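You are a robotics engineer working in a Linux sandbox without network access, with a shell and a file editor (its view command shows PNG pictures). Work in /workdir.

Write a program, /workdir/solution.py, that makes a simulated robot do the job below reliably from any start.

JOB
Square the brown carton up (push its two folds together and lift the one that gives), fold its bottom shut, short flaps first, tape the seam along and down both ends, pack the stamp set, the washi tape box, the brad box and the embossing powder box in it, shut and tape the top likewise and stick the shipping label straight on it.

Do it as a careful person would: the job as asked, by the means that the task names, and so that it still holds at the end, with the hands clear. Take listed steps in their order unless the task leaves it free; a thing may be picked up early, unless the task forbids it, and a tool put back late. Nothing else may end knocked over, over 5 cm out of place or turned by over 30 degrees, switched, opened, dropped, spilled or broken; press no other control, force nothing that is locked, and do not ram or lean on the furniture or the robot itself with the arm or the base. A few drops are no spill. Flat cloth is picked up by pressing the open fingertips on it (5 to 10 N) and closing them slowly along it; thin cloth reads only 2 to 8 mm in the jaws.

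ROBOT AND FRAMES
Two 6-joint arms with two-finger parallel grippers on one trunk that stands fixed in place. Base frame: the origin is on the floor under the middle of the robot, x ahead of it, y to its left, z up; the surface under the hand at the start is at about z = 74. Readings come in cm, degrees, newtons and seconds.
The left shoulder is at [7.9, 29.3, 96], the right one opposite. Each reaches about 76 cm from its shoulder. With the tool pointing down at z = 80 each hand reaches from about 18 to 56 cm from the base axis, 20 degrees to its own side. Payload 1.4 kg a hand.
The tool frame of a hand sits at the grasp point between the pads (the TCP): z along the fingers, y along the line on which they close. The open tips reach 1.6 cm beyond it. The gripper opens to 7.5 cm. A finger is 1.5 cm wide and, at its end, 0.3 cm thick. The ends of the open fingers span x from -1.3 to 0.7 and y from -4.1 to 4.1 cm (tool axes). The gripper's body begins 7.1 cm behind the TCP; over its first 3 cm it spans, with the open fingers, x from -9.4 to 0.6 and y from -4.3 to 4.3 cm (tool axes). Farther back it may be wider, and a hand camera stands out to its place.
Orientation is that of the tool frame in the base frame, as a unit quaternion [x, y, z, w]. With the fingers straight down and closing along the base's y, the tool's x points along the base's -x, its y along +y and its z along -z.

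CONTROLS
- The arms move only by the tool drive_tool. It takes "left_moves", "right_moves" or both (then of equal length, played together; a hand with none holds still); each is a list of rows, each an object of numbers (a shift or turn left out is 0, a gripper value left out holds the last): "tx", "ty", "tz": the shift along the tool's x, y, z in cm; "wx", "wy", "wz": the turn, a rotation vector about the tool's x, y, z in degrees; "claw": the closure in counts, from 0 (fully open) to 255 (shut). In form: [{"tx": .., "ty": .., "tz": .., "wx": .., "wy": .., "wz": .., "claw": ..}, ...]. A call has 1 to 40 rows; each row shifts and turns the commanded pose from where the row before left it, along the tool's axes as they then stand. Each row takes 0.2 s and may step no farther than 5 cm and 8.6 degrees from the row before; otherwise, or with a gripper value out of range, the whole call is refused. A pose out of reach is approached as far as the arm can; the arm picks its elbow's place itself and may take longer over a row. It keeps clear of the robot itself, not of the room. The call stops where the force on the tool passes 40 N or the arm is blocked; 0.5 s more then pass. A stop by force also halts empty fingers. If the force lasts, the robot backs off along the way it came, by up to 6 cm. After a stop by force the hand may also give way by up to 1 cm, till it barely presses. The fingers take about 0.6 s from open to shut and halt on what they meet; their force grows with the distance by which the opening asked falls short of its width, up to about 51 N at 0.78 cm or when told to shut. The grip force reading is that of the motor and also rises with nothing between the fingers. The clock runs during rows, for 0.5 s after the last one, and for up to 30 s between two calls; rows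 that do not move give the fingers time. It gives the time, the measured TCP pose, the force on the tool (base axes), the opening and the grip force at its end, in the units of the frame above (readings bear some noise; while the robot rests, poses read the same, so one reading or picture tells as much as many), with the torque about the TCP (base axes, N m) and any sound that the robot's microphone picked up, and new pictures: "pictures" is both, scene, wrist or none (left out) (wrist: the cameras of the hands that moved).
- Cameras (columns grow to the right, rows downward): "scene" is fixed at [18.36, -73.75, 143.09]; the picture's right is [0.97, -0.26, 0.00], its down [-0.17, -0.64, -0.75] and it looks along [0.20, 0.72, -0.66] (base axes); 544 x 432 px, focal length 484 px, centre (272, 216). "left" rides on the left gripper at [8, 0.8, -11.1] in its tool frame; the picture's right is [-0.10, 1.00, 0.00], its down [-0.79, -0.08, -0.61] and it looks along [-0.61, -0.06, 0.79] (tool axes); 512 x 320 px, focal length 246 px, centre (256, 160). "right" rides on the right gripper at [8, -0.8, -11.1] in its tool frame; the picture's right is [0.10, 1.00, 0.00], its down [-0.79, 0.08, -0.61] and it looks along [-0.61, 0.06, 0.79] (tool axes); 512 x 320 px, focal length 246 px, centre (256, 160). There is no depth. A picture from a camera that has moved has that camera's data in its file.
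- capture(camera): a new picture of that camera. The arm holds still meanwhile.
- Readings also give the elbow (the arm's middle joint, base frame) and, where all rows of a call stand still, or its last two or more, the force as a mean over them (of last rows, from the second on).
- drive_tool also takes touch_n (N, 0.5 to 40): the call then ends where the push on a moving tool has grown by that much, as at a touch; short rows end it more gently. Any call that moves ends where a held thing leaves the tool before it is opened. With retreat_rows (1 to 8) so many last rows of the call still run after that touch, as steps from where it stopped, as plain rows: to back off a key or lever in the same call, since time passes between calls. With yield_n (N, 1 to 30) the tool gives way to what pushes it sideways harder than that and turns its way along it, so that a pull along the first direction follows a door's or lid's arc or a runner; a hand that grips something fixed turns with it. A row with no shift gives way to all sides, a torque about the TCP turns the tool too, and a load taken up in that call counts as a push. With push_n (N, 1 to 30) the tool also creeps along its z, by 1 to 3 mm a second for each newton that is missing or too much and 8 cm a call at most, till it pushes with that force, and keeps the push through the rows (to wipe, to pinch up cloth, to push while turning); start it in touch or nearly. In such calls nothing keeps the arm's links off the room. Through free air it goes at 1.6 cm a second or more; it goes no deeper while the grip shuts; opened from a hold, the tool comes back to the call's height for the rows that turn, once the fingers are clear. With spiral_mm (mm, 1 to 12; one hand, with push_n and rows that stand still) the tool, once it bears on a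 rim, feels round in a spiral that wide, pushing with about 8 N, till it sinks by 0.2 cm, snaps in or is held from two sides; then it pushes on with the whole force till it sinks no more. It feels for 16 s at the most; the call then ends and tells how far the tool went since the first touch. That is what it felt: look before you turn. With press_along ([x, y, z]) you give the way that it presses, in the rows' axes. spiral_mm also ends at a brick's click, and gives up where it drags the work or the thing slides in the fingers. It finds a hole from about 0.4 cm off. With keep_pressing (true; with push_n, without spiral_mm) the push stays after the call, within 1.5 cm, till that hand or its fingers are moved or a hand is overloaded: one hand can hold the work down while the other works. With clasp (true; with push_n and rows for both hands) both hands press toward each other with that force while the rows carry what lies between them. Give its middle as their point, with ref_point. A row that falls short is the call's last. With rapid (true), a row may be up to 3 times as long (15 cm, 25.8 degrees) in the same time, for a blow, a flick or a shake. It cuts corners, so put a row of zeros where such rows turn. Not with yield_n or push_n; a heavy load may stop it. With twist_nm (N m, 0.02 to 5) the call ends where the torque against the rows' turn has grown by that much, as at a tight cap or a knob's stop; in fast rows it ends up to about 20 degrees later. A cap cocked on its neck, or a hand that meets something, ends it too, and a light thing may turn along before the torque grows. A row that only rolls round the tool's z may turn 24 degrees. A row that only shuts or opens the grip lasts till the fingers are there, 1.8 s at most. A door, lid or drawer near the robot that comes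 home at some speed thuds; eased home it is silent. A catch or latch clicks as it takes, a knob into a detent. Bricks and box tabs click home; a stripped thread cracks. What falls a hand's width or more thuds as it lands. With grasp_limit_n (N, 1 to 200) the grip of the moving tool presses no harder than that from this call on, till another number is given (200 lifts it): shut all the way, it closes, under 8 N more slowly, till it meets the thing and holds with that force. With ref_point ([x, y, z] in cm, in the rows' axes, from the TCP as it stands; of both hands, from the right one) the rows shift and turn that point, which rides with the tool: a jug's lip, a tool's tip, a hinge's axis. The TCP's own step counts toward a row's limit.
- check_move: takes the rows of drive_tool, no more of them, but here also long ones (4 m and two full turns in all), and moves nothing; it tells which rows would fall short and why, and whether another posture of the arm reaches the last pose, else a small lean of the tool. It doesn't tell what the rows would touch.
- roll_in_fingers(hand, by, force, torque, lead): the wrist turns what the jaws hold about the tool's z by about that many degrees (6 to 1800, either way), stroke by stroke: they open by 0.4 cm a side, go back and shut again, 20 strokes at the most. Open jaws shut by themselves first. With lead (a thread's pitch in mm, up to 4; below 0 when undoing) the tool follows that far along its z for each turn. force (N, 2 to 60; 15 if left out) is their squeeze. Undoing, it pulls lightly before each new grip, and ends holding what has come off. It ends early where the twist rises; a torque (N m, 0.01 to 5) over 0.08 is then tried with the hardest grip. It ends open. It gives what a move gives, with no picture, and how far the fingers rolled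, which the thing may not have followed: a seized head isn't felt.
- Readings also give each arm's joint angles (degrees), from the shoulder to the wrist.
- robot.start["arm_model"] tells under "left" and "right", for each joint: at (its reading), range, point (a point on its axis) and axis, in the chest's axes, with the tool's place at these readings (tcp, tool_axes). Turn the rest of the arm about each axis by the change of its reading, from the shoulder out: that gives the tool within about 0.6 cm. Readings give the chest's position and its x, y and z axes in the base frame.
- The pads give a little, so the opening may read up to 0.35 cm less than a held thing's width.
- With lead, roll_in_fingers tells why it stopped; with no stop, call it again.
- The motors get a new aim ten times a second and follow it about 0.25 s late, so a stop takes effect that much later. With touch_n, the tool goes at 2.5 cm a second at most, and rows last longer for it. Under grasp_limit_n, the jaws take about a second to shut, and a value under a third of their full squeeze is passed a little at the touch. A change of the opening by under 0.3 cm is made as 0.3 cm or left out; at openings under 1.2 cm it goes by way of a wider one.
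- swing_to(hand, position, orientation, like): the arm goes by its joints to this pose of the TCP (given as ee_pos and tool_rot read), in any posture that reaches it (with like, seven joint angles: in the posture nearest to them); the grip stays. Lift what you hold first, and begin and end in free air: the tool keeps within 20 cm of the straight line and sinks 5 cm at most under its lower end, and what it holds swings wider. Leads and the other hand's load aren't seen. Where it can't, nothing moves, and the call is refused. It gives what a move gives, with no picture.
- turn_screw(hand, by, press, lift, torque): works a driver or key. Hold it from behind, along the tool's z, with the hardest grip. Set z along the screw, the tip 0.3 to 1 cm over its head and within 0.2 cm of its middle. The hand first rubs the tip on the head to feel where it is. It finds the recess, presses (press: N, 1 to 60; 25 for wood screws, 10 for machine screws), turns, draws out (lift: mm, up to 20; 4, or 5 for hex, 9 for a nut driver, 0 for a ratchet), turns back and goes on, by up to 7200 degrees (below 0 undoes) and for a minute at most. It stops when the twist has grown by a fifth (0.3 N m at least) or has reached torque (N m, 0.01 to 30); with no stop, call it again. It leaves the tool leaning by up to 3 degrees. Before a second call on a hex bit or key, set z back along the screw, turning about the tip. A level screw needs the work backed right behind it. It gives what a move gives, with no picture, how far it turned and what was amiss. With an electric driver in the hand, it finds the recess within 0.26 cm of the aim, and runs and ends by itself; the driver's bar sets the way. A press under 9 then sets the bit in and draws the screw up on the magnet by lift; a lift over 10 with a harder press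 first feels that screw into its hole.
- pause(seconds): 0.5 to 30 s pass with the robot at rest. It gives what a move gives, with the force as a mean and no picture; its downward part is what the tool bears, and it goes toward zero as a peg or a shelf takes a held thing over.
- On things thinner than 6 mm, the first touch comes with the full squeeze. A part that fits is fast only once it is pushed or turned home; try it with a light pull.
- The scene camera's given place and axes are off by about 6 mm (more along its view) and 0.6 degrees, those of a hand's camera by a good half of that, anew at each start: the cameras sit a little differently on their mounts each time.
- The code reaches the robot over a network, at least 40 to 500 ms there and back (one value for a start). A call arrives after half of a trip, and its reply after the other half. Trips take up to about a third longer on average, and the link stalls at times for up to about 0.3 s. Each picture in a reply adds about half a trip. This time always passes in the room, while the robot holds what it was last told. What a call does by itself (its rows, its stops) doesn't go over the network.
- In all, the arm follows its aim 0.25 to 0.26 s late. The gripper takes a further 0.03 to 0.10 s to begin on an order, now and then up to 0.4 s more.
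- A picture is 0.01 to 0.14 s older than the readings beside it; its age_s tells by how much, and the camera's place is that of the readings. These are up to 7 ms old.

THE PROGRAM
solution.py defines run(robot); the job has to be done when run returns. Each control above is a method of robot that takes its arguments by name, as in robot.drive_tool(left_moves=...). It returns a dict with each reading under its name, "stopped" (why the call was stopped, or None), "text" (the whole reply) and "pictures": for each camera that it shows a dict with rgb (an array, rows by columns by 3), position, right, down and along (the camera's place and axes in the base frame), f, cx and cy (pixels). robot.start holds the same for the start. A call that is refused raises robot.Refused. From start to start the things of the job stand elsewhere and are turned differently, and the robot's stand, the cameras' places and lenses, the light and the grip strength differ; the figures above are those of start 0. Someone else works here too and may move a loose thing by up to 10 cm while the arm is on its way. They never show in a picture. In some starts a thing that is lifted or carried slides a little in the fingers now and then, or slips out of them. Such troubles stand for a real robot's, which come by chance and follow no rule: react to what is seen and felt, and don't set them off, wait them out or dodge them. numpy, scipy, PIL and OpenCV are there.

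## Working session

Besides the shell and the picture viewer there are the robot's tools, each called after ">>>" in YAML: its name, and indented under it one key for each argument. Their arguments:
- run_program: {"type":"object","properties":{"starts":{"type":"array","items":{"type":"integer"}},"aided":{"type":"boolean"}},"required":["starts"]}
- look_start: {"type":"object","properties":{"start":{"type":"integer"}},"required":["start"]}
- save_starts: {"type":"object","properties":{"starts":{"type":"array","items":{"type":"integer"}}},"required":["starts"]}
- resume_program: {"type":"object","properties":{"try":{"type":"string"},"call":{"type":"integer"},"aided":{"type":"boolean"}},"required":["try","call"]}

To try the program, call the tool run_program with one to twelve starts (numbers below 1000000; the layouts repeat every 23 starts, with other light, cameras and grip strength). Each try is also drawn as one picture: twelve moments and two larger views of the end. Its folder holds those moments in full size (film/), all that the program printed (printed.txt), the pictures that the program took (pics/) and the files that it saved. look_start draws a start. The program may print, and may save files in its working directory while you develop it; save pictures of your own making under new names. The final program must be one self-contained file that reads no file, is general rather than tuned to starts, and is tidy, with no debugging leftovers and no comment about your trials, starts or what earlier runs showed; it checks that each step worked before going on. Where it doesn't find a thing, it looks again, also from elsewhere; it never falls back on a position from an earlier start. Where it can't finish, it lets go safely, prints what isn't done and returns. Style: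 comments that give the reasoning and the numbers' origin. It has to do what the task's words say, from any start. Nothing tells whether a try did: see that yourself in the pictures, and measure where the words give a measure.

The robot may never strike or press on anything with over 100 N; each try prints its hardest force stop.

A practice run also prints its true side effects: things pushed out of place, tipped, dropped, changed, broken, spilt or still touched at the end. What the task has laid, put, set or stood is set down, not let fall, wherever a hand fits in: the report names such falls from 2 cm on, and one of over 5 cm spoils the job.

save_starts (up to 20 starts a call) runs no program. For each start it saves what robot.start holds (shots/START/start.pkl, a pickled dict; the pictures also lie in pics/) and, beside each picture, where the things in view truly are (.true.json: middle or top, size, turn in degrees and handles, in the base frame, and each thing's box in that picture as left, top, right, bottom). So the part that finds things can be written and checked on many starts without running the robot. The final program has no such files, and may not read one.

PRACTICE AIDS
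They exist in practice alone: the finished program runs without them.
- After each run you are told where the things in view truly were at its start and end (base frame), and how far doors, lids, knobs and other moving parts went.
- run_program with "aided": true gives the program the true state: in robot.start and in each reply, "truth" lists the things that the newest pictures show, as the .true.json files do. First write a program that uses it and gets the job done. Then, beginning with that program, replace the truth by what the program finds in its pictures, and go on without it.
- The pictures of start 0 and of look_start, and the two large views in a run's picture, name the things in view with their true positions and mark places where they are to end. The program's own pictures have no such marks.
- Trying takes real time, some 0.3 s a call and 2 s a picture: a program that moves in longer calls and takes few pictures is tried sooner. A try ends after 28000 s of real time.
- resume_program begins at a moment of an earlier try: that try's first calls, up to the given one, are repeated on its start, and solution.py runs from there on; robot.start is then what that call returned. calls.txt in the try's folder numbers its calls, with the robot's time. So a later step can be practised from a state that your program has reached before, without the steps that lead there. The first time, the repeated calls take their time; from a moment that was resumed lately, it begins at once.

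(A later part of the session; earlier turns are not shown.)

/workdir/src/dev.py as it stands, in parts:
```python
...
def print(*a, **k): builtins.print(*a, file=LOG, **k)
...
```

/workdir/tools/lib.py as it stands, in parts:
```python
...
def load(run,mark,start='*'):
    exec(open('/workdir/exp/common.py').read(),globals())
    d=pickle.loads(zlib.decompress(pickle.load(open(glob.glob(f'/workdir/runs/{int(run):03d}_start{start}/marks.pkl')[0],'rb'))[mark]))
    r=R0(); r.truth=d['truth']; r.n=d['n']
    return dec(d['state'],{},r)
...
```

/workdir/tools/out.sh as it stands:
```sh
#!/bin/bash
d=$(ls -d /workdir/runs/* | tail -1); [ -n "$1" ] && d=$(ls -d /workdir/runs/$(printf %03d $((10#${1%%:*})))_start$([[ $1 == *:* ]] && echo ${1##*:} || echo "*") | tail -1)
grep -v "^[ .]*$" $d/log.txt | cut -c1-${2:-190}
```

```bash
cd /workdir && cat src/g_tape.py
```

```text
# ---------------------------------------------------------------------- taping

# The gun's handle is taken with the camera over the roll: only so can the wrist turn it nose down.
GRIP, HOLD, HANDLE_WIDTH = V(-5.8, -1.7, -0.4), Ry(-20) @ np.diag([1.0, -1.0, -1.0]), 2.1
GUN_WEIGHT, GUN_MIDDLE = 4.5, V(2.5, 0, 0)
GUN_BALLS = np.array([(*p, 2.8) for p in ring(ROLL, 2.3)[::3]] + [(x, -1.8, 0, 1.7) for x in range(-14, -2, 3)]
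                     + [(*p, z, 1.3) for p in (ROLLER[:2], (12.5, -2.8), (10.5, -3.5)) for z in (-1.6, 0, 1.6)])
NOSE_DOWN = frame(-X, -Z)  # the gun's axes in the carton's
# The roller's way: y, z over the rim, the gun's lean, and the push along y and downward. The roller's radius
# is 1.2. On the far wall the gun has to lean by over 50 degrees, or its blade meets the rim and cuts.
WALL, TOP, TAIL, NEAR_LEAN, FAR_LEAN = END + 1.2, CARD + 1.5, 5.6, 20, -55
OWN_TAIL = 3.2  # lower down the roller may be on the other strip's tail, and a snap there means no gap
FIRST_HALF = [(-7, 15), (-3.5, 5)]
SECOND_HALF = [(0, -5), (3, -15), (6, -33), (9.5, FAR_LEAN)]
CUT = [(WALL + 1.5, -5.3, -45), (WALL + 4, -4, -33), (WALL + 3, 5, -22)]
STICK, PRESS = 6, 15  # N: tape takes from about 4 on; the left hand keeps the carton from sliding away under that
BAND = np.linspace(V(10.3, -2, 0.1), V(13.1, -5.9, 0.1), 8)  # the middle of the tape between the roll and the roller
TAPE_WIDTH = 4.8


class TapeWork(CartonWork):
    def __init__(self, robot):
        super().__init__(robot)
        self.gun_home = self.gun_rest = None
        self.hold = HOLD  # the tool's axes in the gun's frame
        self.steer = 0.0  # how far beside the seam the roller is sent, so that it runs on it
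        self.strips = 0

    def gun_point(self, point, p, G, push=O):
        """The aim that brings this point of the held gun to p, with the gun's axes G."""
        return Aim(p, G @ self.hold, (point - GRIP) @ self.hold, push)

    def held_gun(self):
        """Its load and its shape in the tool's axes."""
        return (GUN_WEIGHT, (GUN_MIDDLE - GRIP) @ self.hold), np.c_[(GUN_BALLS[:, :3] - GRIP) @ self.hold, GUN_BALLS[:, 3]]

    def bear_gun(self):
        self.right.load, self.right.cargo = self.held_gun()

    # ------------------------------------------------------- the gun on the table

    def slide_aim(self, place, way):
        back, pitch = way
        p, G = self.gun.on_table(place)
        return Aim(p + G @ V(-back, *GRIP[1:]), G @ Ry(-pitch) @ DOWN, O)

    def plan_slide(self, start, goal):
        def rate(way):
            aims = [self.slide_aim(place, way) for place in (start, goal)]
            return self.rate(self.right, aims + [backed(aim, 10) for aim in aims], self.obstacles(self.gun)[1:], (), 5)

        return best(itertools.product((7.5, 10, 12.5), (0, 15, -10, 30)), rate, 3)

    def slide_gun(self, goal):
        arm, start = self.right, self.gun.place()
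        way, rating = self.plan_slide(start, goal)
        if rating < -0.5:
            raise Trouble("the tape gun is out of reach")
        self.seize(arm, self.gun, lambda place: self.slide_aim(place, way), 5.5, HANDLE_WIDTH)
        self.move({arm: [self.slide_aim(start + share * (goal - start), way) for share in (0.33, 0.67, 1)]}, 1, 3)
        self.settle(arm, within=0.6)
        self.gun.p, self.gun.R = self.gun.on_table(goal)
        self.let_go(arm, 5)
        self.watch(self.gun, arm)

    def lift_aims(self, place, tip):
        """The gun would sag in the jaws if lifted flat, so it is first tipped up on the rim of its roll."""
        p, G = self.gun.on_table(place)
        rim = ROLL + V(0, 4.9, -2.8)
        aims = [self.gun_point(rim, p + G @ rim, G @ Rx(-angle)) for angle in (0, tip)]
        return aims + [aims[1].moved(9 * Z)]

    def plan_lift(self, place):
        def rate(tip):
            aims = self.lift_aims(place, tip)
            rating = self.rate(self.right, aims + [backed(aims[0], 10)], self.obstacles(self.gun)[1:], (), 5)
            return rating * min(1, tip / 60)**2

        return best((70, 60, 45), rate, 2.6)

    def stage_gun(self):
        """Slide it aside, out of the carton's way, and turn it till the wrist can take it."""
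        self.watch(self.gun, self.right)
        start = self.gun.place()
        if self.gun_home is None:
            self.gun_home = start
        roll = self.gun.on_table(self.gun_home)[0] + Rz(self.gun_home[2]) @ ROLL
        boxes, trial = self.obstacles(self.gun)[1:] + STAND, make_things()["tape gun"]

        def rate(place):
            trial.p, trial.R = trial.on_table(place)
            balls = np.c_[trial.p + GUN_BALLS[:, :3] @ trial.R.T, GUN_BALLS[:, 3]]
            rating = min(self.plan_lift(place)[1], 1 + clearance(balls, boxes))
            return min(rating, self.plan_slide(start, place)[1], self.plan_slide(self.gun_home, place)[1]) \
                if rating > 0 else rating

        # The table is only known to reach as far as the handle lay, 6 cm beyond the roll's middle.
        options = sorted(itertools.product(range(0, -17, -4), (-6, -3, 0, 3), range(10, 71, 5)),
                         key=lambda o: -o[0] / 2 + 2 * o[1] + o[2] / 5)
        places = [V(*(roll + V(dx, dy, 0) - Rz(self.gun_home[2] + a) @ ROLL)[:2], self.gun_home[2] + a)
                  for dx, dy, a in options if roll[0] + dx > self.near_edge + 3]
        goal, rating = best(places, rate, 2.6)
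        self.note("stage", start, goal, rating)
        if rating < 0:
            raise Trouble("no place from which to take the tape gun")
        self.slide_gun(goal)

    def restore_gun(self):
        for _ in range(3):
            self.watch(self.gun, self.right)
            off = self.gun.place() - self.gun_home
            if norm(off[:2]) < 2 and abs(wrap(off[2])) < 10:
                return
            self.slide_gun(self.gun.place() - V(*off[:2], wrap(off[2])))
        raise Trouble("the tape gun is not back in its place")

    def take_gun(self):
        arm = self.right
        self.watch(self.gun, arm)
        if self.plan_lift(self.gun.place())[1] < 0.5:
            self.stage_gun()
        tip = self.plan_lift(self.gun.place())[0]
        self.seize(arm, self.gun, lambda place: self.lift_aims(place, tip)[0], 5.5, HANDLE_WIDTH)
        _, tipped, up = self.lift_aims(self.gun.place(), tip)
        self.move({arm: tipped}, swing=4)
        self.bear_gun()
        self.gun_rest, self.gun.p, self.put_back = self.gun.place(), None, self.lay_gun_down
        self.move({arm: up}, step=0.9)

    def lay_gun_down(self):
        arm = self.right
        flat, tipped, up = self.lift_aims(self.gun_rest, self.plan_lift(self.gun_rest)[0])
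        if arm.width > HANDLE_WIDTH / 2:
            self.go({arm: up}, pace=0.7)
            self.move({arm: tipped}, step=1)
            arm.load = None
            self.move({arm: flat}, swing=4)
        self.gun.p, self.gun.R = self.gun.on_table(self.gun_rest)
        self.hold = HOLD
        self.let_go(arm, 5.5)

    # -------------------------------------------------------- the gun in the hand

    def measure_gun(self, views):
        """The gun turns in the jaws at times, and the roller has to keep within 1.4 cm of the seam.

        The band of tape is found in the same pictures as the carton, so the camera's own error cancels.
        """
        p, R = self.right.pose()
        across, angles = np.arange(-3.9, 4, 0.2), np.arange(-25, 25, 0.25)
        inside = np.abs(across) < TAPE_WIDTH / 2
        points = p + np.array([(BAND[:, None] + across[:, None] * Z - GRIP) @ (R @ HOLD.T @ Ry(a)).T for a in angles])
        scores = sum(view.shows("tape", points).mean(1) @ np.where(inside, 1, -1.5) for view in views) / inside.sum()
        if scores.max() < 0.4:
            raise Trouble("cannot see how the tape gun sits in the hand")
        angle = angles[scores > 0.85 * scores.max()].mean()
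        self.hold = Ry(-angle) @ HOLD
        self.bear_gun()
        self.note("gun", angle, scores.max(), len(views))
        if abs(angle) > 12:
            raise Trouble("the tape gun has turned in the jaws")

    def gun_aim(self, carton, y, z, lean, along=0.0, down=0.0):
        G = carton.R
        return self.gun_point(ROLLER, carton.p + G @ V(0, y, HEIGHT / 2 + z), G @ Rx(lean) @ NOSE_DOWN, G @ V(0, along, -down))

    @staticmethod
    def press_aim(carton, way, up=0.0, force=0.0):
        """The left fingertips on the top, at x and y, the hand swung, laid over and rolled so far."""
        x, y, swing, lean, roll = way
        return Aim(carton.p + carton.R @ V(x, y, HEIGHT / 2 + CARD + up),
                   carton.R @ Rz(-swing) @ Rx(-lean) @ Rz(-roll) @ DOWN,
                   V(0.6, 0, 1.6) if roll > 45 else V(-0.3, 0.3, 1.6), -force * Z)

    def plan_taping(self, carton):
        """The left hand first holds both flaps ahead of the gun, then the far one beside the gun's way."""
        shut = carton.folded(0, 90, 90)
        boxes, left, right = self.obstacles(self.carton, self.gun), self.left, self.right
        top = [(y, TOP, lean, 1, STICK) for y, lean in FIRST_HALF[-1:] + SECOND_HALF[1::2]]
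        keys = [(-WALL - 2.5, -TAIL, NEAR_LEAN), (-WALL, -TAIL, NEAR_LEAN, STICK), *top, (WALL, -2, FAR_LEAN, -STICK),
                (WALL, -TAIL, FAR_LEAN, -STICK), *CUT[1:]]
        near, far = ([self.gun_aim(shut, *key) for key in part] for part in (keys[:3], keys[2:]))
        with as_if_holding(right, *self.held_gun()):
            ratings = [self.rate(right, near + far[1:], boxes, (), HANDLE_WIDTH)]
            if ratings[0] < 0:
                return None, ratings[0]

            def rate(way, guns, width, force):
                aims = [self.press_aim(shut, way, *key) for key in ((0,), (0, force), (6.5 if width else 3,))]
                rating = self.rate(left, aims, boxes, shut.boxes(), width)
                widths = {left: width / 2, right: HANDLE_WIDTH}
                return min(rating, *(2 * self.apart({left: aims[1], right: gun}, widths) - 1 for gun in guns)) \
                    if rating > 0 else rating

            ahead = best([(0, 6, 0, lean, 90) for lean in (40, 48, 32, 56)], lambda way: rate(way, near, 7, PRESS), 2.5)
            beside = best([(5.6, y, swing, lean, roll) for y in (6, 8.5) for lean in (77, 68, 55) for roll in (90, 15)
                           for swing in (40, 50, 60, 30, 20)], lambda way: rate(way, far, 0, PRESS), 2)
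        return (ahead[0], beside[0]), min(*ratings, ahead[1], beside[1])

    def roll(self, *keys, step=0.5):
        """Move the roller through these keys; gives the y and z that it has got to."""
        carton, aside = self.carton, (0, 0, 0.7, -0.7)[self.strips % 4]
        aims = [self.gun_aim(carton, *key) for key in keys]
        self.move({self.right: [aim.moved((self.steer + aside) * carton.R[:, 0], aim.push) for aim in aims]}, step=step, swing=3)
        x, y, z = carton.R.T @ (self.right.point() - carton.p) - HEIGHT / 2 * Z
        self.steer = np.clip(self.steer - 0.6 * (x - aside), -1, 1)
        self.note("roll", keys[-1], V(x, y, z))
        return y, z

    def roll_along(self, keys, y, z):
        """Along the top, from the height that the roller has been found at, so that it presses as much as told."""
        for goal, lean in keys:
            if goal > y:
                y, z = self.roll((goal, min(z, TOP + 0.5), lean, 1, STICK))
        return z

    def roll_up(self):
        """Up the near wall. The arm is soft, so the wall is felt for and the roller pressed down only past the rim."""
        wall = self.roll((-WALL, -TAIL, NEAR_LEAN), (-WALL, -TAIL, NEAR_LEAN, 4))[0]
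        if abs(wall + WALL) > 2.5:
            raise Trouble("the roller missed the carton's end")
        for force in STICK + V(0, 2):
            self.roll((wall, -TAIL, NEAR_LEAN, force), (wall, -OWN_TAIL, NEAR_LEAN, force, -1))
            if "rip" in self.heard:
                break
        else:
            raise Trouble("the tape does not take")
        self.heard = []
        self.roll((wall, -1, NEAR_LEAN, force, -1), (wall, -0.5, NEAR_LEAN, 4, -1))
        for height in np.arange(0.2, 4, 0.6):
            y, z = self.roll((wall, height, NEAR_LEAN, 3, -0.5))
            if y > wall + 1.5 and z > 0.8:
                return self.roll_along(FIRST_HALF, *self.roll((y, TOP, NEAR_LEAN, 0, STICK)))
        raise Trouble("the roller does not get over the rim")

    def roll_down(self, top):
        """Over the far rim till the roller drops, and only well below it hard against the wall, or it would jump back up."""
        top = self.roll_along(SECOND_HALF, -END, top)
        for ahead in np.arange(10, 15, 0.7):
            wall, z = self.roll((ahead, top, FAR_LEAN, 0.5, 3), step=0.3)
            if z < top - 0.9:
                break
        else:
            raise Trouble("the roller does not find the far rim")
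        for down in np.arange(2.5, 7, 0.6):
            wall, z = self.roll((wall, top - down, FAR_LEAN, -1.5, 0.5), step=0.3)
            if z < top - 2.6:
                break
        else:
            raise Trouble("the roller does not get down the far end")
        before = len(self.heard)
        self.roll((wall, z, FAR_LEAN, -STICK, 1), (wall, -OWN_TAIL, FAR_LEAN, -STICK, 1), step=0.3)
        whole = "snap" not in self.heard and "rip" in self.heard[before:] and self.heard.count("rip") >= 8
        self.note("heard", self.heard)
        self.roll((wall, -TAIL, FAR_LEAN, -STICK, 1), step=0.3)
        return whole

    def lay_strip(self):
        """Up the near end, along the seam, down the far end. Tape rips as it comes off the roll, and snaps at a gap."""
        left, right = self.arms
        waiting = [self.gun_aim(self.carton, -WALL - gap, z, NEAR_LEAN) for z in (1, -2, -5) for gap in (6, 4.5)]
        self.go({right: best(waiting, lambda aim: self.rate(right, [aim], self.obstacles(), (), HANDLE_WIDTH), 2.5)[0]}, pace=0.7)
        points = np.vstack([self.carton.corners()[::3], np.tile(right.point(), (12, 1))])
        views = sum((self.peer(left, points, 30, 46, unit(self.carton.R @ V(0, -slant, -1)), 0.2) for slant in (0.2, 0.7)), [])
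        self.measure_gun(self.watch_carton(left, views=views))
        carton = self.carton
        ways, rating = self.plan_taping(carton)
        if rating < -0.5:
            raise Trouble("no room for the tape gun")
        ahead, beside = ways

        def press(way, *keys):
            self.move({left: [self.press_aim(carton, way, *key) for key in keys]}, step=0.8)
            self.note("press", carton.R.T @ (left.point() - left.aim.p))

        self.go({left: self.press_aim(carton, ahead, 8)}, {left: 7})
        self.check_carton()
        self.watched, self.doubts = [], [carton.folded(0, 54, 54), carton.folded(0, 90, 90)]
        press(ahead, (6.5,), (3, 3), (0, 9), (0, PRESS))
        if left.point()[2] > left.aim.p[2] + 1.8:
            raise Trouble("the long flaps do not lie down")
        self.grip({left: 3.5})
        carton.flaps[0, ::2], self.heard, self.steer = 90, [], 0
        self.move({right: [self.gun_aim(carton, -WALL - gap, -TAIL, NEAR_LEAN) for gap in (4, 2.5)]})
        self.settle(right)
        top = self.roll_up()
        press(ahead, (0,), (4,))
        self.go({left: self.press_aim(carton, beside, 3)}, {left: 0})
        press(beside, (0,), (0, PRESS))
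        whole = self.roll_down(top)
        self.roll(*CUT)
        press(beside, (0,), (3,))
        self.park(left)
        if not whole:
            raise Trouble("the tape did not stick all the way")

    def bare_spots(self, views, path, normal):
        """How many points of a line on the carton are no redder than the card beside it in any picture that has them.

        Seen at a slant, the tape still raises red against green by 7 %; bare card differs by 2 %.
        """
        carton, most = self.carton, np.full(len(path), np.nan)
        for view in views:
            points = carton.p + (path[:, None] + np.outer((-4.2, -3.6, -1.2, -0.6, 0.6, 1.2, 3.6, 4.2), X)) @ carton.R.T
            pixels = view.project(points)
            if unit(view.eye[0] - points.mean((0, 1))) @ carton.R @ normal > 0.2:
                red = np.log(cv2.GaussianBlur(view.rgb, (0, 0), 0.8)[view.index(pixels)] + 4.0) @ V(1, -1, 0)
                redder = red[:, 2:6].mean(1) - np.maximum(red[:, :2].mean(1), red[:, 6:].mean(1))
                most = np.fmax(most, np.where(view.sees(pixels).all(1), redder, np.nan))
        self.note("bare", normal, 100 * most)
        return (most < 0.04).sum()

    def check_tape(self):
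        """Look at the seam and at both ends."""
        carton = self.carton
        ends = {arm: V(0, arm.sign * END, HEIGHT / 2) - np.outer((1, 2, 3, 4), Z) for arm in self.arms}
        views = sum((self.peer(arm, carton.p + ends[arm] @ carton.R.T, 22, 44, unit(carton.R @ V(0, -arm.sign, -1)), 0.3)
                     for arm in self.arms), [])
        views += self.watch_carton(*self.arms)
        bare = self.bare_spots(views, V(0, 0, HEIGHT / 2 + CARD) + np.outer(np.arange(-9, 10), Y), Z)
        if bare + sum(self.bare_spots(views, ends[arm], arm.sign * Y) for arm in self.arms) > 1:
            raise Trouble("there is a gap in the tape")

    def tape(self):
        self.bring(lambda carton: self.plan_taping(carton)[1], (35, 28, 42, 20), V(43, -18))
        self.take_gun()
        try:
            self.lay_strip()
            self.lay_gun_down()
            self.check_tape()
        except Trouble:
            self.strips += 1
            raise
        self.strips = 0
```

```bash
cd /workdir && cat src/e_bench.py
```

```text
# --------------------------------------------------------------- the workplace

CAMERA, CAMERA_RAY = V(8, 0, -11.1), unit(V(-0.37, 0, 0.976))  # the ray passes clear of the shut fingers
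SPOTS = np.array([(x, y, TABLE + 2) for x in range(22, 72, 4) for y in range(-58, 30, 4)], float)  # the hands' reach
# How far each part of the calibration may be off, from the robot's description.
ARM_SPREAD = V(1, 1.5, 1.5, 4, 2, 2, 1, 1.5, 0.5, 2, 0.5, 0.7, 0.2, 0.2, 0.2, 0.2, 0.2, 0.1)
SCENE_SPREAD = V(0.5, 0.5, 0.5, 0.8, 0.8, 0.8)


def in_view(aim, points):
    """Which points a hand's camera would show, well inside the picture and beside the shut fingers."""
    p, R = aim.pose()
    d = ((points - p) @ R - CAMERA) @ frame(V(-0.61, 0, 0.79), Y)
    u, v = 246 * d[:, :2].T / np.maximum(d[:, 2], 1)
    return (np.abs(u) < 230) & (-140 < v) & (v < 90) & (np.abs(u) > 48 + 0.8 * v) & (d[:, 2] < 62)


def showing(views, points, count):
    """So many of the views, those that have the most of the points in them."""
    return sorted(views, key=lambda view: -view.sees(view.project(points)).sum())[:count]


class SceneCamera:
    side = "scene"

    def __init__(self):
        self.error = np.zeros(6)


class Bench(Body):
    """The robot together with what it knows of the table and the things on it."""

    def __init__(self, robot):
        super().__init__(robot)
        self.scene, self.things, self.carton = SceneCamera(), make_things(), None
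        self.gun, self.label = self.things["tape gun"], self.things["label"]
        self.table = Box((75, 0, TABLE - 5), np.eye(3), (120, 200, 10))
        self.near_edge, self.fixtures = None, []
        self.watched = []  # pictures of the carton taken since it was last touched
        self.doubts = []  # the other shapes in which a step that went wrong may have left it
        self.put_back = None  # how to get rid of what a hand holds
        self.rng = np.random.default_rng(1)
        self.parking = {arm: self.parking_place(arm, robot.start["pictures"]["scene"]["position"]) for arm in self.arms}

    def obstacles(self, *but):
        solids = [thing for thing in (*self.things.values(), self.carton) if thing and thing.p is not None]
        return [self.table] + self.fixtures + [box for thing in solids if thing not in but for box in thing.boxes()]

    def go(self, aims, claws=None, but=(), pace=1.0):
        """Through free air; an idle other arm that is in the way is parked."""
        try:
            self.travel(aims, self.obstacles(*but), claws, pace)
        except NoWay:
            idle = [arm for arm in self.arms if arm not in aims and not arm.aim.push.any() and not len(arm.cargo)]
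            for arm in idle or aims:
                self.travel({arm: self.parking[arm]}, self.obstacles(*but), pace=pace)
            self.travel(aims, self.obstacles(*but), claws, pace)

    def park(self, *arms, claws=None):
        self.go({arm: self.parking[arm] for arm in arms}, claws)

    def parking_place(self, arm, eye):
        """A place beside the table's middle where the arm hides little from the scene camera."""
        rays = np.linspace(eye, SPOTS[SPOTS[:, 1] > -45], 40)

        def hides(aim):
            balls = arm.balls(arm.joints(aim)[0])[-34:]
            return (cdist(rays.reshape(-1, 3), balls[:, :3]) < balls[:, 3] + 1.5).reshape(40, -1).any(0).sum()

        turns = [Rz(arm.sign * angle) for angle in range(15, 130, 15)]
        return min((Aim(shoulder(arm.sign) + R @ V(23, 0, -2), R @ DOWN) for R in turns), key=hides)

    def look(self, *cameras):
        return [View(self.robot.capture(camera=c.side)["pictures"][c.side], c, self.arms) for c in cameras]

    def viewpoints(self, arm, target, near, far, lean, count, toward=-Z):
        """Reachable free aims from which the hand's camera sees the target, with their joint angles."""
        boxes, found, carton = self.obstacles(), [], self.carton
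        aimed_at = [carton] if carton and Box(carton.p, carton.R, (WIDTH, LENGTH, HEIGHT)).distance(target) < 2.5 else []
        blinds = [box for box in self.obstacles(*aimed_at) if box.distance(target) > 2]
        to_ray, other = frame(CAMERA_RAY, X).T, self.other(arm).balls(cargo=NOTHING)
        for _ in range(60 * count):
            ray = unit(toward + lean * np.cross(toward, self.rng.normal(size=3)))
            eye = target - self.rng.uniform(near, far) * ray
            aim = Aim(eye, frame(ray, self.rng.normal(size=3)) @ to_ray, CAMERA)
            if arm.margin(aim) > 8:
                q, line = arm.joints(aim)[0], np.c_[np.linspace(target, eye, 30), np.zeros(30)]
                if self.room({arm: q}, boxes) > 4.5 and min(clearance(line, blinds) - 1, separation(line, other) - 3) > 0:
                    found.append((aim, q))
                    if len(found) == count:
                        break
        return found

    def peer(self, arm, points, near=30, far=48, toward=-Z, lean=0.4):
        """A picture of as many of the points as can be, from a viewpoint that is quick to reach."""
        choice = self.viewpoints(arm, points.mean(0), near, far, lean, 30, toward)
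        if not choice:
            return []
        self.go({arm: max(choice, key=lambda c: 400 * in_view(c[0], points).mean() - norm(c[1] - arm.q))[0]})
        return self.look(arm)

    def scan(self):
        """Pictures that go over the whole table, piece by piece."""
        left = SPOTS
        for _ in range(8):
            choice = [(in_view(aim, left), arm, aim) for spot in self.rng.choice(left, 6) for arm in self.arms
                      if arm.sign * spot[1] > -18 for aim, _ in self.viewpoints(arm, spot, 36, 56, 0.4, 4)]
            if not choice or len(left) < 8:
                return
            seen, arm, aim = max(choice, key=lambda c: c[0].sum())
            self.go({arm: aim})
            yield self.look(arm)
            self.park(arm)
            left = left[~seen]

    # ------------------------------------------------------------ calibration

    def adjust(self, views, within):
        """Fit both arms, the cameras and the things' places to all the pictures at once."""
        things = list(self.things.values())
        owners = [*self.arms, self.scene]
        sights = [(k, *sight) for k, thing in enumerate(things) for sight in sights_of(thing, views, within)]
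        spread = np.r_[ARM_SPREAD, ARM_SPREAD, SCENE_SPREAD]

        def misfits(x):
            errors = dict(zip(owners, np.split(x[:42], [18, 36])))
            eyes = {view: view.pose(errors[view.owner]) for view in views}
            poses = [thing.on_table(y) for thing, y in zip(things, x[42:].reshape(-1, 3))]
            off = [s.misfit(poses[k][0] + points @ poses[k][1].T, eyes[s.view]) for k, s, points in sights]
            return np.concatenate(off + [2 * x[:42] / spread])  # the spokes of a patch err together

        x = np.concatenate([owner.error for owner in owners] + [thing.place() for thing in things])
        x = least_squares(misfits, x, ftol=1e-4, max_nfev=25).x
        for owner, error in zip(owners, np.split(x[:42], [18, 36])):
            owner.error = error
        for thing, y in zip(things, x[42:].reshape(-1, 3)):
            thing.p, thing.R = thing.on_table(y)
        for view in views:
            view.update()
        for arm in self.arms:
            arm.aim = Aim(*arm.pose(), at=O)
        return {owner: sum(agreement([(s, points)], things[k].p, things[k].R) for k, s, points in sights
                           if s.view.owner is owner) for owner in owners}

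    def discover(self, views):
        """A first place for each thing not yet found, from whichever single picture shows it best."""
        for thing in self.things.values():
            if thing.p is None:
                tries = [locate(thing, [view], self.plausible(thing)) for view in views]
                share, x = max(tries, key=lambda t: t[0])
                if share > 0.6 * len(thing.parts):
                    thing.p, thing.R = thing.on_table(x)

    def plausible(self, thing):
        """The test of a spot: within the arms' reach, and not on the gun, whose tape is orange too."""
        def test(spot):
            gun = thing is not self.gun and self.gun.p is not None and self.gun.boxes()
            return 14 < spot[0] < 95 and abs(spot[1]) < 72 and not (gun and clearance(V(*spot, 0)[None], gun) < 2)
        return test

    def survey(self):
        """Find everything, and learn where the hands truly are: their readings are some cm off."""
        # Until the things are found, the table's far part and a layer on all of it count as taken.
        self.fixtures = [Box((80, 0, 85), np.eye(3), (40, 200, 36)), Box((75, 0, 79), np.eye(3), (120, 200, 6))]
        views = [View(self.robot.start["pictures"][c.side], c, self.arms) for c in (self.scene, *self.arms)]
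        self.park(*self.arms, claws=dict.fromkeys(self.arms, 0))
        views += self.look(self.scene)
        for more in itertools.chain([[]], self.scan()):
            views += more
            self.discover(views)
            if all(thing.p is not None for thing in self.things.values()):
                break
        self.park(*self.arms)
        missing = [thing.name for thing in self.things.values() if thing.p is None]
        if missing:
            raise Trouble("cannot see the " + " or the ".join(missing))
        self.adjust(views, 9)
        marks = np.array([thing.p for thing in self.things.values()])
        for arm in self.arms:
            points = [c for c in self.viewpoints(arm, marks[:4].mean(0), 28, 55, 0.55, 200) if in_view(c[0], marks).sum() > 2]
            if arm is self.right:
                points += self.viewpoints(arm, self.gun.p, 30, 45, 0.4, 6)
            chosen = [(None, arm.q)]
            while len(chosen) < 13:  # postures as unlike as can be, the wrist's roll counting less
                chosen.append(max(points, key=lambda a: min(norm((a[1] - q) * V(1, 1, 1, 1, 1.3, 0.5)) for _, q in chosen)))
            chosen.pop(0)
            while chosen:
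                aim, _ = chosen.pop(int(np.argmin([norm(q - arm.q) for _, q in chosen])))
                self.go({arm: aim})
                views += self.look(arm)
            self.park(arm)
        self.adjust(views, 8)
        if min(self.adjust(views, 2.5)[arm] for arm in self.arms) < 15:
            raise Trouble("the hand cameras do not agree on where the things are")
        self.find_near_edge(views)
        self.find_flat_carton(views)
        self.find_leaflet(views)

    def find_flat_carton(self, views):
        """It lies with its bottom flaps toward the robot, somewhere between the arms."""
        flat = Carton(O, Ry(-90), 2).placed((42, -18), 0)
        flat = match_carton(flat, showing(views, flat.balls()[:, :3], 5), 22, 45)[0]
        self.carton, _, share = match_carton(flat, showing(views, flat.balls()[:, :3], 5), 2, 6)
        if share < 0.25:
            self.carton = flat
            self.watch_carton(*self.arms)

    def find_near_edge(self, views):
        """The table's edge is the strongest line across, short of all that stands on it."""
        nearest = min(box.corners()[:, 0].min() for thing in self.things.values() for box in thing.boxes())
        xs = np.arange(nearest - 12, nearest, 0.2)
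        lines = np.array([cut_up(V(x, -40, TABLE), 52 * Y) for x in xs])
        scores = sum(view.along(view.ridges(4), lines)[0].sum(1) for view in showing(views, lines[:, :, 0], 8))
        self.near_edge = xs[np.argmax(scores)] if scores.max() > 30 else nearest - 1

    def find_leaflet(self, views):
        """An A3 sheet leans on a stand behind the carton; if it is not made out, the far part stays taken."""
        foot, across, up = V(62, -18, TABLE), 42 * Y, V(14.6, 0, 26.5)
        a = foot - across / 2
        pieces = np.array(cut_up(a, across) + cut_up(a + up, across) + cut_up(a, up) + cut_up(a + across, up))
        views = showing(views, pieces[:, 0], 6)
        shift, angle, score, count = match_edges(views, [pieces] * len(views), foot, 20, 6)
        self.note("leaflet", foot + shift, angle, score / max(count, 40))
        self.fixtures = self.fixtures[:1]
        if score > 0.25 * max(count, 40):
            self.fixtures = [Box(foot + shift + Rz(angle) @ (share * up + 10 * X), Rz(angle), (21, 43, 3.4))
                             for share in np.linspace(0.06, 0.95, 8)]

    # ------------------------------------------------------------- looking again

    def update(self, thing, views, radii=(4, 16, 200)):
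        """Take the thing's place from the pictures, if they show it."""
        test = self.plausible(thing)
        for radius in radii:
            share, x = locate(thing, views, lambda spot: test(spot) and norm((spot - thing.p)[:2]) < radius + 4)
            if share > 0.55 * len(thing.parts):
                thing.p, thing.R = thing.on_table(x)
                return True
        return False

    def follow_things(self, views):
        """Whatever is no longer where it was may have been moved by some cm."""
        for thing in self.things.values():
            if thing.p is not None and thing is not self.label and not sights_of(thing, views, 1.5):
                if self.update(thing, views, [12]):
                    self.note("followed", thing, thing.place())

    def watch(self, thing, arm):
        """Look at a thing from near by, from more sides if its faces are in shadow, and then all over the table."""
        views = []
        for more in itertools.chain((self.peer(arm, thing.p[None], 24, 38, lean=lean) for lean in (0.4, 0.15, 0.5)), self.scan()):
            views = views[-1:] + more
            if self.update(thing, views + self.look(self.scene)):
                return
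        raise Trouble("cannot find the " + thing.name)

    def confirm(self, thing, arm):
        """A last look with the hand that is about to take it, which also cancels that hand's own error."""
        sights = sights_of(thing, self.look(arm), 2)
        x = fit_pose(sights, thing.on_table, thing.place(), V(1, 1, 4))
        self.note("confirm", thing, x - thing.place(), agreement(sights, *thing.on_table(x)))
        if agreement(sights, *thing.on_table(x)) < 0.25:
            raise Trouble("the %s is not where it was" % thing.name)
        thing.p, thing.R = thing.on_table(x)

    def watch_carton(self, *arms, views=()):
        """Look at the carton with the scene camera and these hands, till its place and its flaps are sure."""
        for attempt in range(4):
            if attempt or not views:
                views = sum((self.peer(arm, self.carton.corners(), 30 + 4 * attempt, 48) for arm in arms), [])
            views = views + self.look(self.scene)
            near = match_carton(self.carton, views, 2, 8)
            wide = max((match_carton(shape, views, 13 + 3 * attempt, 40) for shape in (self.carton, *self.doubts)),
                       key=lambda fit: fit[1])
            carton, _, share = match_shear(wide if wide[1] > 1.15 * near[1] else near, views)
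            self.note("watch", carton, share, carton.flaps[0])
            if share > 0.24 - 0.02 * attempt:
                self.carton, self.doubts, self.watched = carton, [], views
                self.follow_things(views)
                return views
        raise Trouble("cannot make out the carton")

    def know_carton(self):
        """The pictures of the carton as it stands now."""
        return self.watched or self.watch_carton(*self.arms)

    def check_carton(self):
        """A last look from the hands' places before they touch it: someone may have moved it."""
        views = self.look(self.scene, *self.arms)
        near, wide = (match_carton(self.carton, views, *span) for span in ((0.9, 3), (11, 24)))
        self.note("check", near[0], near[2], wide[1] / near[1])
        if wide[2] > 0.2 and wide[1] > 1.35 * near[1]:
            raise Trouble("the carton is not where it was")

    def note(self, *a):
        pass

    # ------------------------------------------------------------------ planning

    def rate(self, arm, aims, boxes, touched=(), width=0):
        """Above 0 if the aims are in reach and clear of the boxes, up to 4 if amply so.

        Only the fingertips may come near the `touched` boxes.
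        """
        margin, gap = min(arm.margin(aim) for aim in aims), 2.0
        if margin < 2:
            return margin - 12
        for aim in aims:
            q = arm.joints(aim)[0]
            balls, guarded = arm.balls(q, width), arm.balls(arm.command(q, aim), width, False)
            gap = min(gap, clearance(balls, boxes) - 0.3, clearance(balls[TIP_BALLS:], touched) * 2,
                      clearance(np.vstack([balls, guarded]), STAND) - 0.6)
            if gap < -1:
                break
        return max(gap, -9) + np.clip(12 * gap, 0, min(margin - 2, 12)) / 6

    def apart(self, aims, widths=None):
        """The gap between the arms at these aims, and at the commands for them, which the robot's guard goes by."""
        places = {arm: arm.joints(aim)[0] for arm, aim in aims.items()}
        commands = {arm: arm.command(places[arm], aim) for arm, aim in aims.items()}
        widths = widths or dict.fromkeys(aims, 0)
        return min(self.room(places, [], widths),
                   separation(*(arm.balls(q, widths[arm], False, NOTHING) for arm, q in commands.items())))

    def seize(self, arm, thing, aim, opening, width):
        """Grip a thing that is so wide; aim(place) is where the hand goes for it."""
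        self.go({arm: backed(aim(thing.place()), 10)}, {arm: opening})
        self.confirm(thing, arm)
        self.move({arm: backed(aim(thing.place()), 3)})
        self.settle(arm)
        self.move({arm: aim(thing.place())}, step=1)
        self.settle(arm)
        self.grip({arm: 0})
        self.note("seize", thing, arm.width, arm.point() - arm.aim.p)
        if not width - 0.7 < arm.width < width + 0.5:
            self.let_go(arm, opening)
            raise Trouble("missed the " + thing.name)

    def let_go(self, arm, opening):
        arm.load, arm.cargo, self.put_back = None, NOTHING, None
        self.grip({arm: opening})
        self.move({arm: backed(arm.aim, 6)})

    def cramped(self, arm):
        return min(clearance(arm.balls(), self.obstacles()), self.room({arm: arm.q}, [])) < 2.5

    def back_off(self, arm):
        """Draw the hand out into free air, by the way that has the most room."""
        def rate(aim):
            rating = self.rate(arm, [aim], self.obstacles(), (), arm.width)
            return min(rating, self.room({arm: arm.joints(aim)[0]}, [])) if rating > -9 else rating

        for _ in range(3):
            if not self.cramped(arm):
                return
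            p, R = arm.pose()
            ways = [back * R[:, 2] + up * Z for back, up in ((-5, 3), (-5, 0), (0, 5), (-2, 2), (-2, 0))]
            ways += [up * Z + 4 * side for up in (2, 0) for side in (arm.sign * Y, X, -X)]
            with contextlib.suppress(Stopped):
                self.move({arm: max((Aim(p + way, R, O) for way in ways), key=rate)}, step=1.2)

    def recover(self):
        """After a step went wrong: hands clear and empty, and nothing about the carton taken for granted."""
        self.watched = []
        for arm in self.arms:
            with contextlib.suppress(Stopped):
                self.move({arm: Aim(*arm.pose(), O)})
        for arm in self.arms:
            self.back_off(arm)
            if arm.adrift:
                self.realign(arm)
        if self.put_back:
            self.put_back()
        self.park(*self.arms)


def backed(aim, by):
    """The aim drawn back along the fingers."""
    return aim.moved(-by * aim.R[:, 2])


@contextlib.contextmanager
def as_if_holding(arm, load, cargo):
    before, (arm.load, arm.cargo) = (arm.load, arm.cargo), (load, cargo)
    yield
    arm.load, arm.cargo = before


def best(options, rate, enough=3.6):
    """The first option that rates well enough, else the best one; with its rating."""
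    found = (None, -math.inf)
    for option in options:
        rating = rate(option)
        if rating > found[1]:
            found = (option, rating)
        if rating >= enough:
            break
    return found
```

```bash
cd /workdir && cat tools/brief.sh tools/pics.py; ls runs/101_start8 | head; bash tools/brief.sh 101:8 shut2 | cut -c1-260; sed -n '835,858p' runs/101_start8/calls.txt | cut -c1-260
```

```text
#!/bin/bash
# brief.sh run:start [from-mark]  -- the log without routine lines
/workdir/tools/out.sh $1 ${3:-200} | awk -v m="MARK $2" '$2==""||index($0,m){f=1} f' | grep -v "rip'\]$\|carried\|clamp\| seize \|^ *[~^]*$\|^  File\|^    " | sed 's/   real [0-9]* s cpu [0-9]* //; s/ \[0.0 0.0 0.0 0.0\]//; s/(the readings are.*//; s/\.0\b//g'
# pics.py run cols scale call[:cam] ...   (pictures by call number from log.pkl)
import sys,glob,pickle,cv2,numpy as np
r=sys.argv[1].split(':'); L=pickle.load(open(glob.glob(f'/workdir/runs/{int(r[0]):03d}_start'+(r[1] if len(r)>1 else '*')+'/log.pkl')[0],'rb'))
cols=int(sys.argv[2]); s=float(sys.argv[3]); ims=[]
if len(sys.argv)==4: print(' '.join('%d%s'%(e['n'],k[0]) for e in L for k in e['pictures'])); sys.exit()
for a in sys.argv[4:]:
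    n,*c=a.split(':'); lo,hi=(n.split('-')*2)[:2]
    for e in L:
        for k,p in e['pictures'].items():
            if int(lo)<=e['n']<=int(hi) and (not c or k[0] in c[0]):
                i=cv2.imdecode(p['rgb'],1)[...,::-1]; i=cv2.resize(i,None,fx=s,fy=s,interpolation=cv2.INTER_CUBIC if s>1 else cv2.INTER_AREA).copy()
                cv2.putText(i,'%d %s'%(e['n'],k),(3,12),0,.42,(0,255,255),1); ims.append(i)
h=max(i.shape[0] for i in ims); w=max(i.shape[1] for i in ims); M=np.zeros(((len(ims)+cols-1)//cols*h,cols*w,3),'u1')
for k,i in enumerate(ims): r,c=divmod(k,cols); M[r*h:r*h+i.shape[0],c*w:c*w+i.shape[1]]=i
cv2.imwrite('/workdir/v/a.png',M)
calls.txt
film
film.png
log.pkl
log.txt
marks.pkl
pics
printed.txt
solution.py
MARK shut2 777 t 1601.4
#777 bring -0.61 C(44,-22,35 s90) 2.8 
#796 watch C(44,-22.3,32.9 s90) 0.37 [51 90 51 93] true(44.2,-22,79,32.4) s87 b:90/90/90/90 t:89/89/52/53
#818 watch C(43.8,-21.6,32.8 s90) 0.24 [51 90 51 93] true(44.2,-22,79,32.4) s87 b:90/90/90/90 t:89/89/52/53
#818 gun 3.8 1.5 3 lateral error 1.33
   >>#832 ['heard: snap']
   >>#839 ['heard: snap']
Trying again: the roller does not find the far rim
   >>#853 ['heard: snap, thud', 'stopped in row 27 (right hand): the held thing left the tool; the commanded pose is now the measured one']
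Trying again: stopped in row 27 (right hand): the held thing left the tool; the commanded pose is now the measured one
#864 watch C(41.8,-20.9,-3.8 s90) 0.082 [90 90 90 93] true(36.9,-2.9,79,7.9) s87 b:90/90/90/90 t:90/90/90/90
#869 watch C(27.6,-25.2,0.1 s90) 0.12 [54 90 54 93] true(36.9,-2.9,79,7.9) s87 b:90/90/90/90 t:90/90/90/90
#874 watch C(36.2,-2.9,8.6 s90) 0.38 [90 90 90 93] true(36.9,-2.9,79,7.9) s87 b:90/90/90/90 t:90/90/90/90
#874 bring -67.8 C(44,-22,35 s90) 2.8 
#892 watch C(44.3,-22.5,30.8 s90) 0.37 [90 90 90 93] true(44.6,-21.9,79,30.5) s87 b:90/90/90/90 t:90/90/90/90
Trying again: cannot find the tape gun
#929 watch C(44.1,-22.3,30.5 s90) 0.38 [90 90 90 93] true(44.6,-21.9,79,30.5) s87 b:90/90/90/90 t:90/90/90/90
0, in main
<run_path>.Trouble: cannot find the tape gun
835 1741.7 s drive_tool
836 1745.2 s drive_tool
837 1747.6 s drive_tool
838 1749.9 s drive_tool
839 1752.1 s drive_tool
840 1754.4 s drive_tool
841 1757.0 s drive_tool
842 1758.4 s drive_tool
843 1759.7 s drive_tool
844 1761.0 s drive_tool
845 1762.5 s drive_tool
846 1763.8 s drive_tool
847 1765.2 s drive_tool
848 1766.5 s drive_tool
849 1769.2 s drive_tool
850 1770.8 s drive_tool
851 1772.8 s drive_tool
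852 1774.6 s drive_tool
853 1780.9 s drive_tool
854 1781.9 s drive_tool
855 1782.8 s drive_tool
856 1783.8 s swing_to
857 1785.1 s drive_tool
858 1786.9 s drive_tool
```

```bash
cd /workdir && cat src/dev.py; cat tools/lib.py; python - <<'E'
import pickle
L=pickle.load(open('runs/101_start8/log.pkl','rb'))
for e in L:
    if 818<=e['n']<=854:
        print(e['n'],{k:(v if k not in('pictures','truth','text') else '') for k,v in e.items() if k in ('right_ee_pos','right_contact_force','right_grip_width','left_ee_pos','stopped')}, [l for l in e['text'].splitlines() if 'heard' in l])
E
```

```text
# ------------------------------------------------------------------ dev only
import pickle, base64, zlib, traceback, time
np.set_printoptions(precision=2, suppress=True, linewidth=200)
RESUME = None
import builtins
LOG = open('log.txt', 'w', buffering=1)
def print(*a, **k): builtins.print(*a, file=LOG, **k)
CAL = None

def enc(o, memo):
    if isinstance(o, Spy): return ('__spy__',)
    if isinstance(o, functools.partial): return ('__partial__', enc(o.func, memo), enc(o.args, memo))
    if type(o).__name__ == 'method': return ('__method__', enc(o.__self__, memo), o.__name__)
    if isinstance(o, (list, tuple)) and not hasattr(o, '_fields'): return type(o)(enc(x, memo) for x in o)
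    if isinstance(o, dict): return ('__dict__', [(enc(k, memo), enc(v, memo)) for k, v in o.items()])
    if type(o).__name__ in globals() and globals()[type(o).__name__] is type(o) and hasattr(o, '__dict__'):
        if id(o) in memo: return ('__ref__', id(o))
        memo[id(o)] = 1
        return ('__obj__', id(o), type(o).__name__, enc({k: v for k, v in o.__dict__.items() if not k.startswith('_')}, memo))
    return o

def dec(o, memo, spy):
    if isinstance(o, tuple) and len(o) and isinstance(o[0], str):
        if o[0] == '__spy__': return spy
        if o[0] == '__partial__': return functools.partial(dec(o[1], memo, spy), *dec(o[2], memo, spy))
        if o[0] == '__method__': return getattr(dec(o[1], memo, spy), o[2])
        if o[0] == '__dict__': return {dec(k, memo, spy): dec(v, memo, spy) for k, v in o[1]}
        if o[0] == '__ref__': return memo[o[1]]
        if o[0] == '__obj__':
            memo[o[1]] = x = object.__new__(globals()[o[2]]); x.__dict__.update(dec(o[3], memo, spy)); return x
    if isinstance(o, (list, tuple)): return type(o)(dec(x, memo, spy) for x in o)
    if isinstance(o, dict): return {k: dec(v, memo, spy) for k, v in o.items()}
    return o

class Spy:
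    def __init__(s, robot):
        s.r = robot; s.start = robot.start; s.Refused = robot.Refused; s.n = 0; s.truth = {}; s.marks = {}; s.log = []; s.last = {}
        s.take(robot.start, 'start')
    def take(s, r, tag):
        if 'left_ee_pos' in r: s.last = {k: v for k, v in r.items() if k not in ('pictures', 'truth', 'text')}
        for t in r.get('truth') or []: s.truth[t['name']] = t
        if r.get('pictures'):
            pics = {k: dict(v, rgb=cv2.imencode('.png', v['rgb'])[1]) for k, v in r['pictures'].items()}
            s.log.append(dict(n=s.n, tag=tag, pictures=pics, truth=r.get('truth'), last=s.last))
        if r.get('stopped') or 'short' in r.get('text', '') or 'sound' in r.get('text', '') or 'heard' in r.get('text', ''):
            print('   >>#%d' % s.n, [l[:230] for l in r['text'].split('\n') if not l.startswith(('left_', 'right_', 'chest', 'time_s', 'right joints', 'left joints', 'pictures', 'stops so'))])
        return r
    def __getattr__(s, name):
        f = getattr(s.r, name)
        def call(**k):
            r = f(**k); s.n += 1
            return s.take(r, k.get('camera', name))
        return call
    def mark(s, name, state):
        s.marks[name] = zlib.compress(pickle.dumps(dict(n=s.n, truth=s.truth, last=s.last, state=enc(state, {}))))
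        print('MARK', name, s.n, 't', s.last.get('time_s'))
    def resume(s):
        d = pickle.loads(zlib.decompress(base64.b64decode(RESUME))); s.n, s.truth, s.last = d['n'], d['truth'], d['last']
        return dec(d['state'], {}, s)
    def save(s):
        pickle.dump(s.marks, open('marks.pkl', 'wb')); pickle.dump(s.log, open('log.pkl', 'wb'))

def tell(b, *arms, tag=''):
    for a in arms or b.arms:
        print('#%d' % b.robot.n, tag, a.side[0], 'aim', np.round(a.aim.p, 1), 'err', a.point() - a.aim.p, np.round(rotvec(a.pose()[1] @ a.aim.R.T), 1), 'push', np.round(a.push(), 1), 'w', a.width, 'q', np.round(a.q).astype(int))

def snap(b, *cams):
    for c in cams: b.robot.capture(camera=c)

def angles(b, *cams):
    snap(b, *cams); T = b.robot.truth
    print('#%d   ang' % b.robot.n, ' '.join(f"{''.join(w[0] for w in n.split()[2:])}={t['now']:.0f}" for n, t in sorted(T.items()) if 'now' in t and not n.endswith(('back wall', 'left wall'))), [v for k, v in T.get('brown carton', {}).items() if k in ('centre', 'yaw', 'tilt')])

def run(robot):
    spy = Spy(robot); b = None
    try:
        b = spy.resume() if RESUME else begin(spy)
        main(b)
    except Exception:
        print(traceback.format_exc()[-700:]); builtins.print('FAILED', b.done, traceback.format_exc()[-90:])
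        for c in ('scene', 'left', 'right'): robot.capture(camera=c)
    finally:
        pass
        spy.save()
import glob,pickle,os,json
_s=''.join(open(f).read() for f in sorted(glob.glob('/workdir/src/[a-z]_*.py')))+open('/workdir/src/dev.py').read()
exec(compile(_s.replace("LOG = open('log.txt', 'w', buffering=1)",'LOG=None'),'sol','exec'))
CAL13 = dict(left=[-0.01, -0.3, 1.18, 4.31, -0.23, -1.44, 0.42, -1.06, 0.0, 2.13, -0.26, -0.65, 0.01, 0.31, -0.09, -0.12, 0.24, -0.33],
 right=[-0.67, 1.7, 0.36, -6.15, -0.88, 1.88, -0.19, -2.0, -0.01, -3.01, -0.25, -0.1, 0.25, -0.13, -0.06, -0.1, 0.18, 0.11])
def arms(cal=None,n=13):
    st=pickle.load(open(f'/workdir/shots/{n}/start.pkl','rb')); A=[Arm(s,st) for s in SIDES]
    if cal:
        for a in A: a.error=V(*cal[a.side])
    return A
class Cam:
    def __init__(s): s.error=np.zeros(6)
def logviews(run,A,cam=None,start='*'):
    cam=cam or Cam()
    for e in pickle.load(open(glob.glob(f'/workdir/runs/{int(run):03d}_start{start}/log.pkl')[0],'rb')):
        for a in A: a.read(e['last'])
        for k,p in e['pictures'].items():
            v=View(dict(p,rgb=cv2.imdecode(p['rgb'],1)),dict(left=A[0],right=A[1],scene=cam)[k],A); v.n,v.cam,v.truth=e['n'],k,{t['name']:t for t in e['truth'] or []}
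            yield v
def draw(v,pieces=(),things=(),s=1.0,text=''):
    im=v.rgb[...,::-1].copy(); im[v.hidden>0]=im[v.hidden>0]//2+np.array([60,0,0],'u1')
    im=cv2.resize(im,None,fx=s,fy=s,interpolation=cv2.INTER_CUBIC if s>1 else cv2.INTER_AREA)
    P=lambda p: np.round(((v.project(p)+.5)*s-.5)*16).astype(int)
    for e in pieces: a,b=P(np.array([e[0]*.8+e[1]*.2,e[0]*.2+e[1]*.8])); cv2.line(im,tuple(a.tolist()),tuple(b.tolist()),(255,255,0),1,cv2.LINE_AA,4)
    for t in things:
        for c,pts in t.parts:
            if t.p is not None and v.depth(t.p)>5: cv2.polylines(im,[cv2.convexHull(P(t.p+pts@t.R.T).astype('i4'))],True,(255,255,0),1,cv2.LINE_AA,4)
    cv2.putText(im,text,(3,12),0,.42,(0,255,255),1); return im
def sheet(ims,cols=3,out='/workdir/v/a.png'):
    h=max(i.shape[0] for i in ims); w=max(i.shape[1] for i in ims); M=np.zeros(((len(ims)+cols-1)//cols*h,cols*w,3),'u1')
    for k,i in enumerate(ims): r,c=divmod(k,cols); M[r*h:r*h+i.shape[0],c*w:c*w+i.shape[1]]=i
    cv2.imwrite(out,M)
def truecarton(T):
    """carton pose from truth (z = end of bottom flaps)"""
    c=lambda n:V(*T['brown carton '+n]['centre'])
    l,r=c('left wall'),c('right wall'); y=unit(l-r); z=V(*T['brown carton right wall']['axis']); z=unit(z)
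    p=(l+r)/2
    if (c('left bottom flap')-p)@z<0: z=-z
    if y[1]<0: y=-y
    y=unit(y-(y@z)*z); return p,np.column_stack([np.cross(y,z),y,z])
class R0: pass
TN={'label':'shipping label','tape gun':'red tape gun'}
def bench(run,start):
    r=R0(); r.start=pickle.load(open(f'/workdir/shots/{int(start)%23}/start.pkl','rb')); b=Bench(r)
    vs=list(logviews(run,b.arms,b.scene,start)); T={}
    for v in vs: T.update(v.truth)
    return b,vs,T
def truthplace(t,T):
    u=T[TN.get(t.name,t.name)]; return V(*u['centre'][:2],u['yaw']+90*(t.name=='label'))
def gauge(b,T):
    P=np.array([t.place()[:2] for t in b.things.values()]); Q=np.array([truthplace(t,T)[:2] for t in b.things.values()])
    p,q=P-P.mean(0),Q-Q.mean(0); a=np.degrees(np.arctan2((p[:,0]*q[:,1]-p[:,1]*q[:,0]).sum(),(p*q).sum()))
    return (lambda x:Rz(a)@(x-V(*P.mean(0),0))+V(*Q.mean(0),0)),a
def load(run,mark,start='*'):
    exec(open('/workdir/exp/common.py').read(),globals())
    d=pickle.loads(zlib.decompress(pickle.load(open(glob.glob(f'/workdir/runs/{int(run):03d}_start{start}/marks.pkl')[0],'rb'))[mark]))
    r=R0(); r.truth=d['truth']; r.n=d['n']
    return dec(d['state'],{},r)
exec(open('/workdir/exp/common.py').read())Traceback (most recent call last):
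  File "<stdin>", line 5, in <module>
KeyError: 'text'
```

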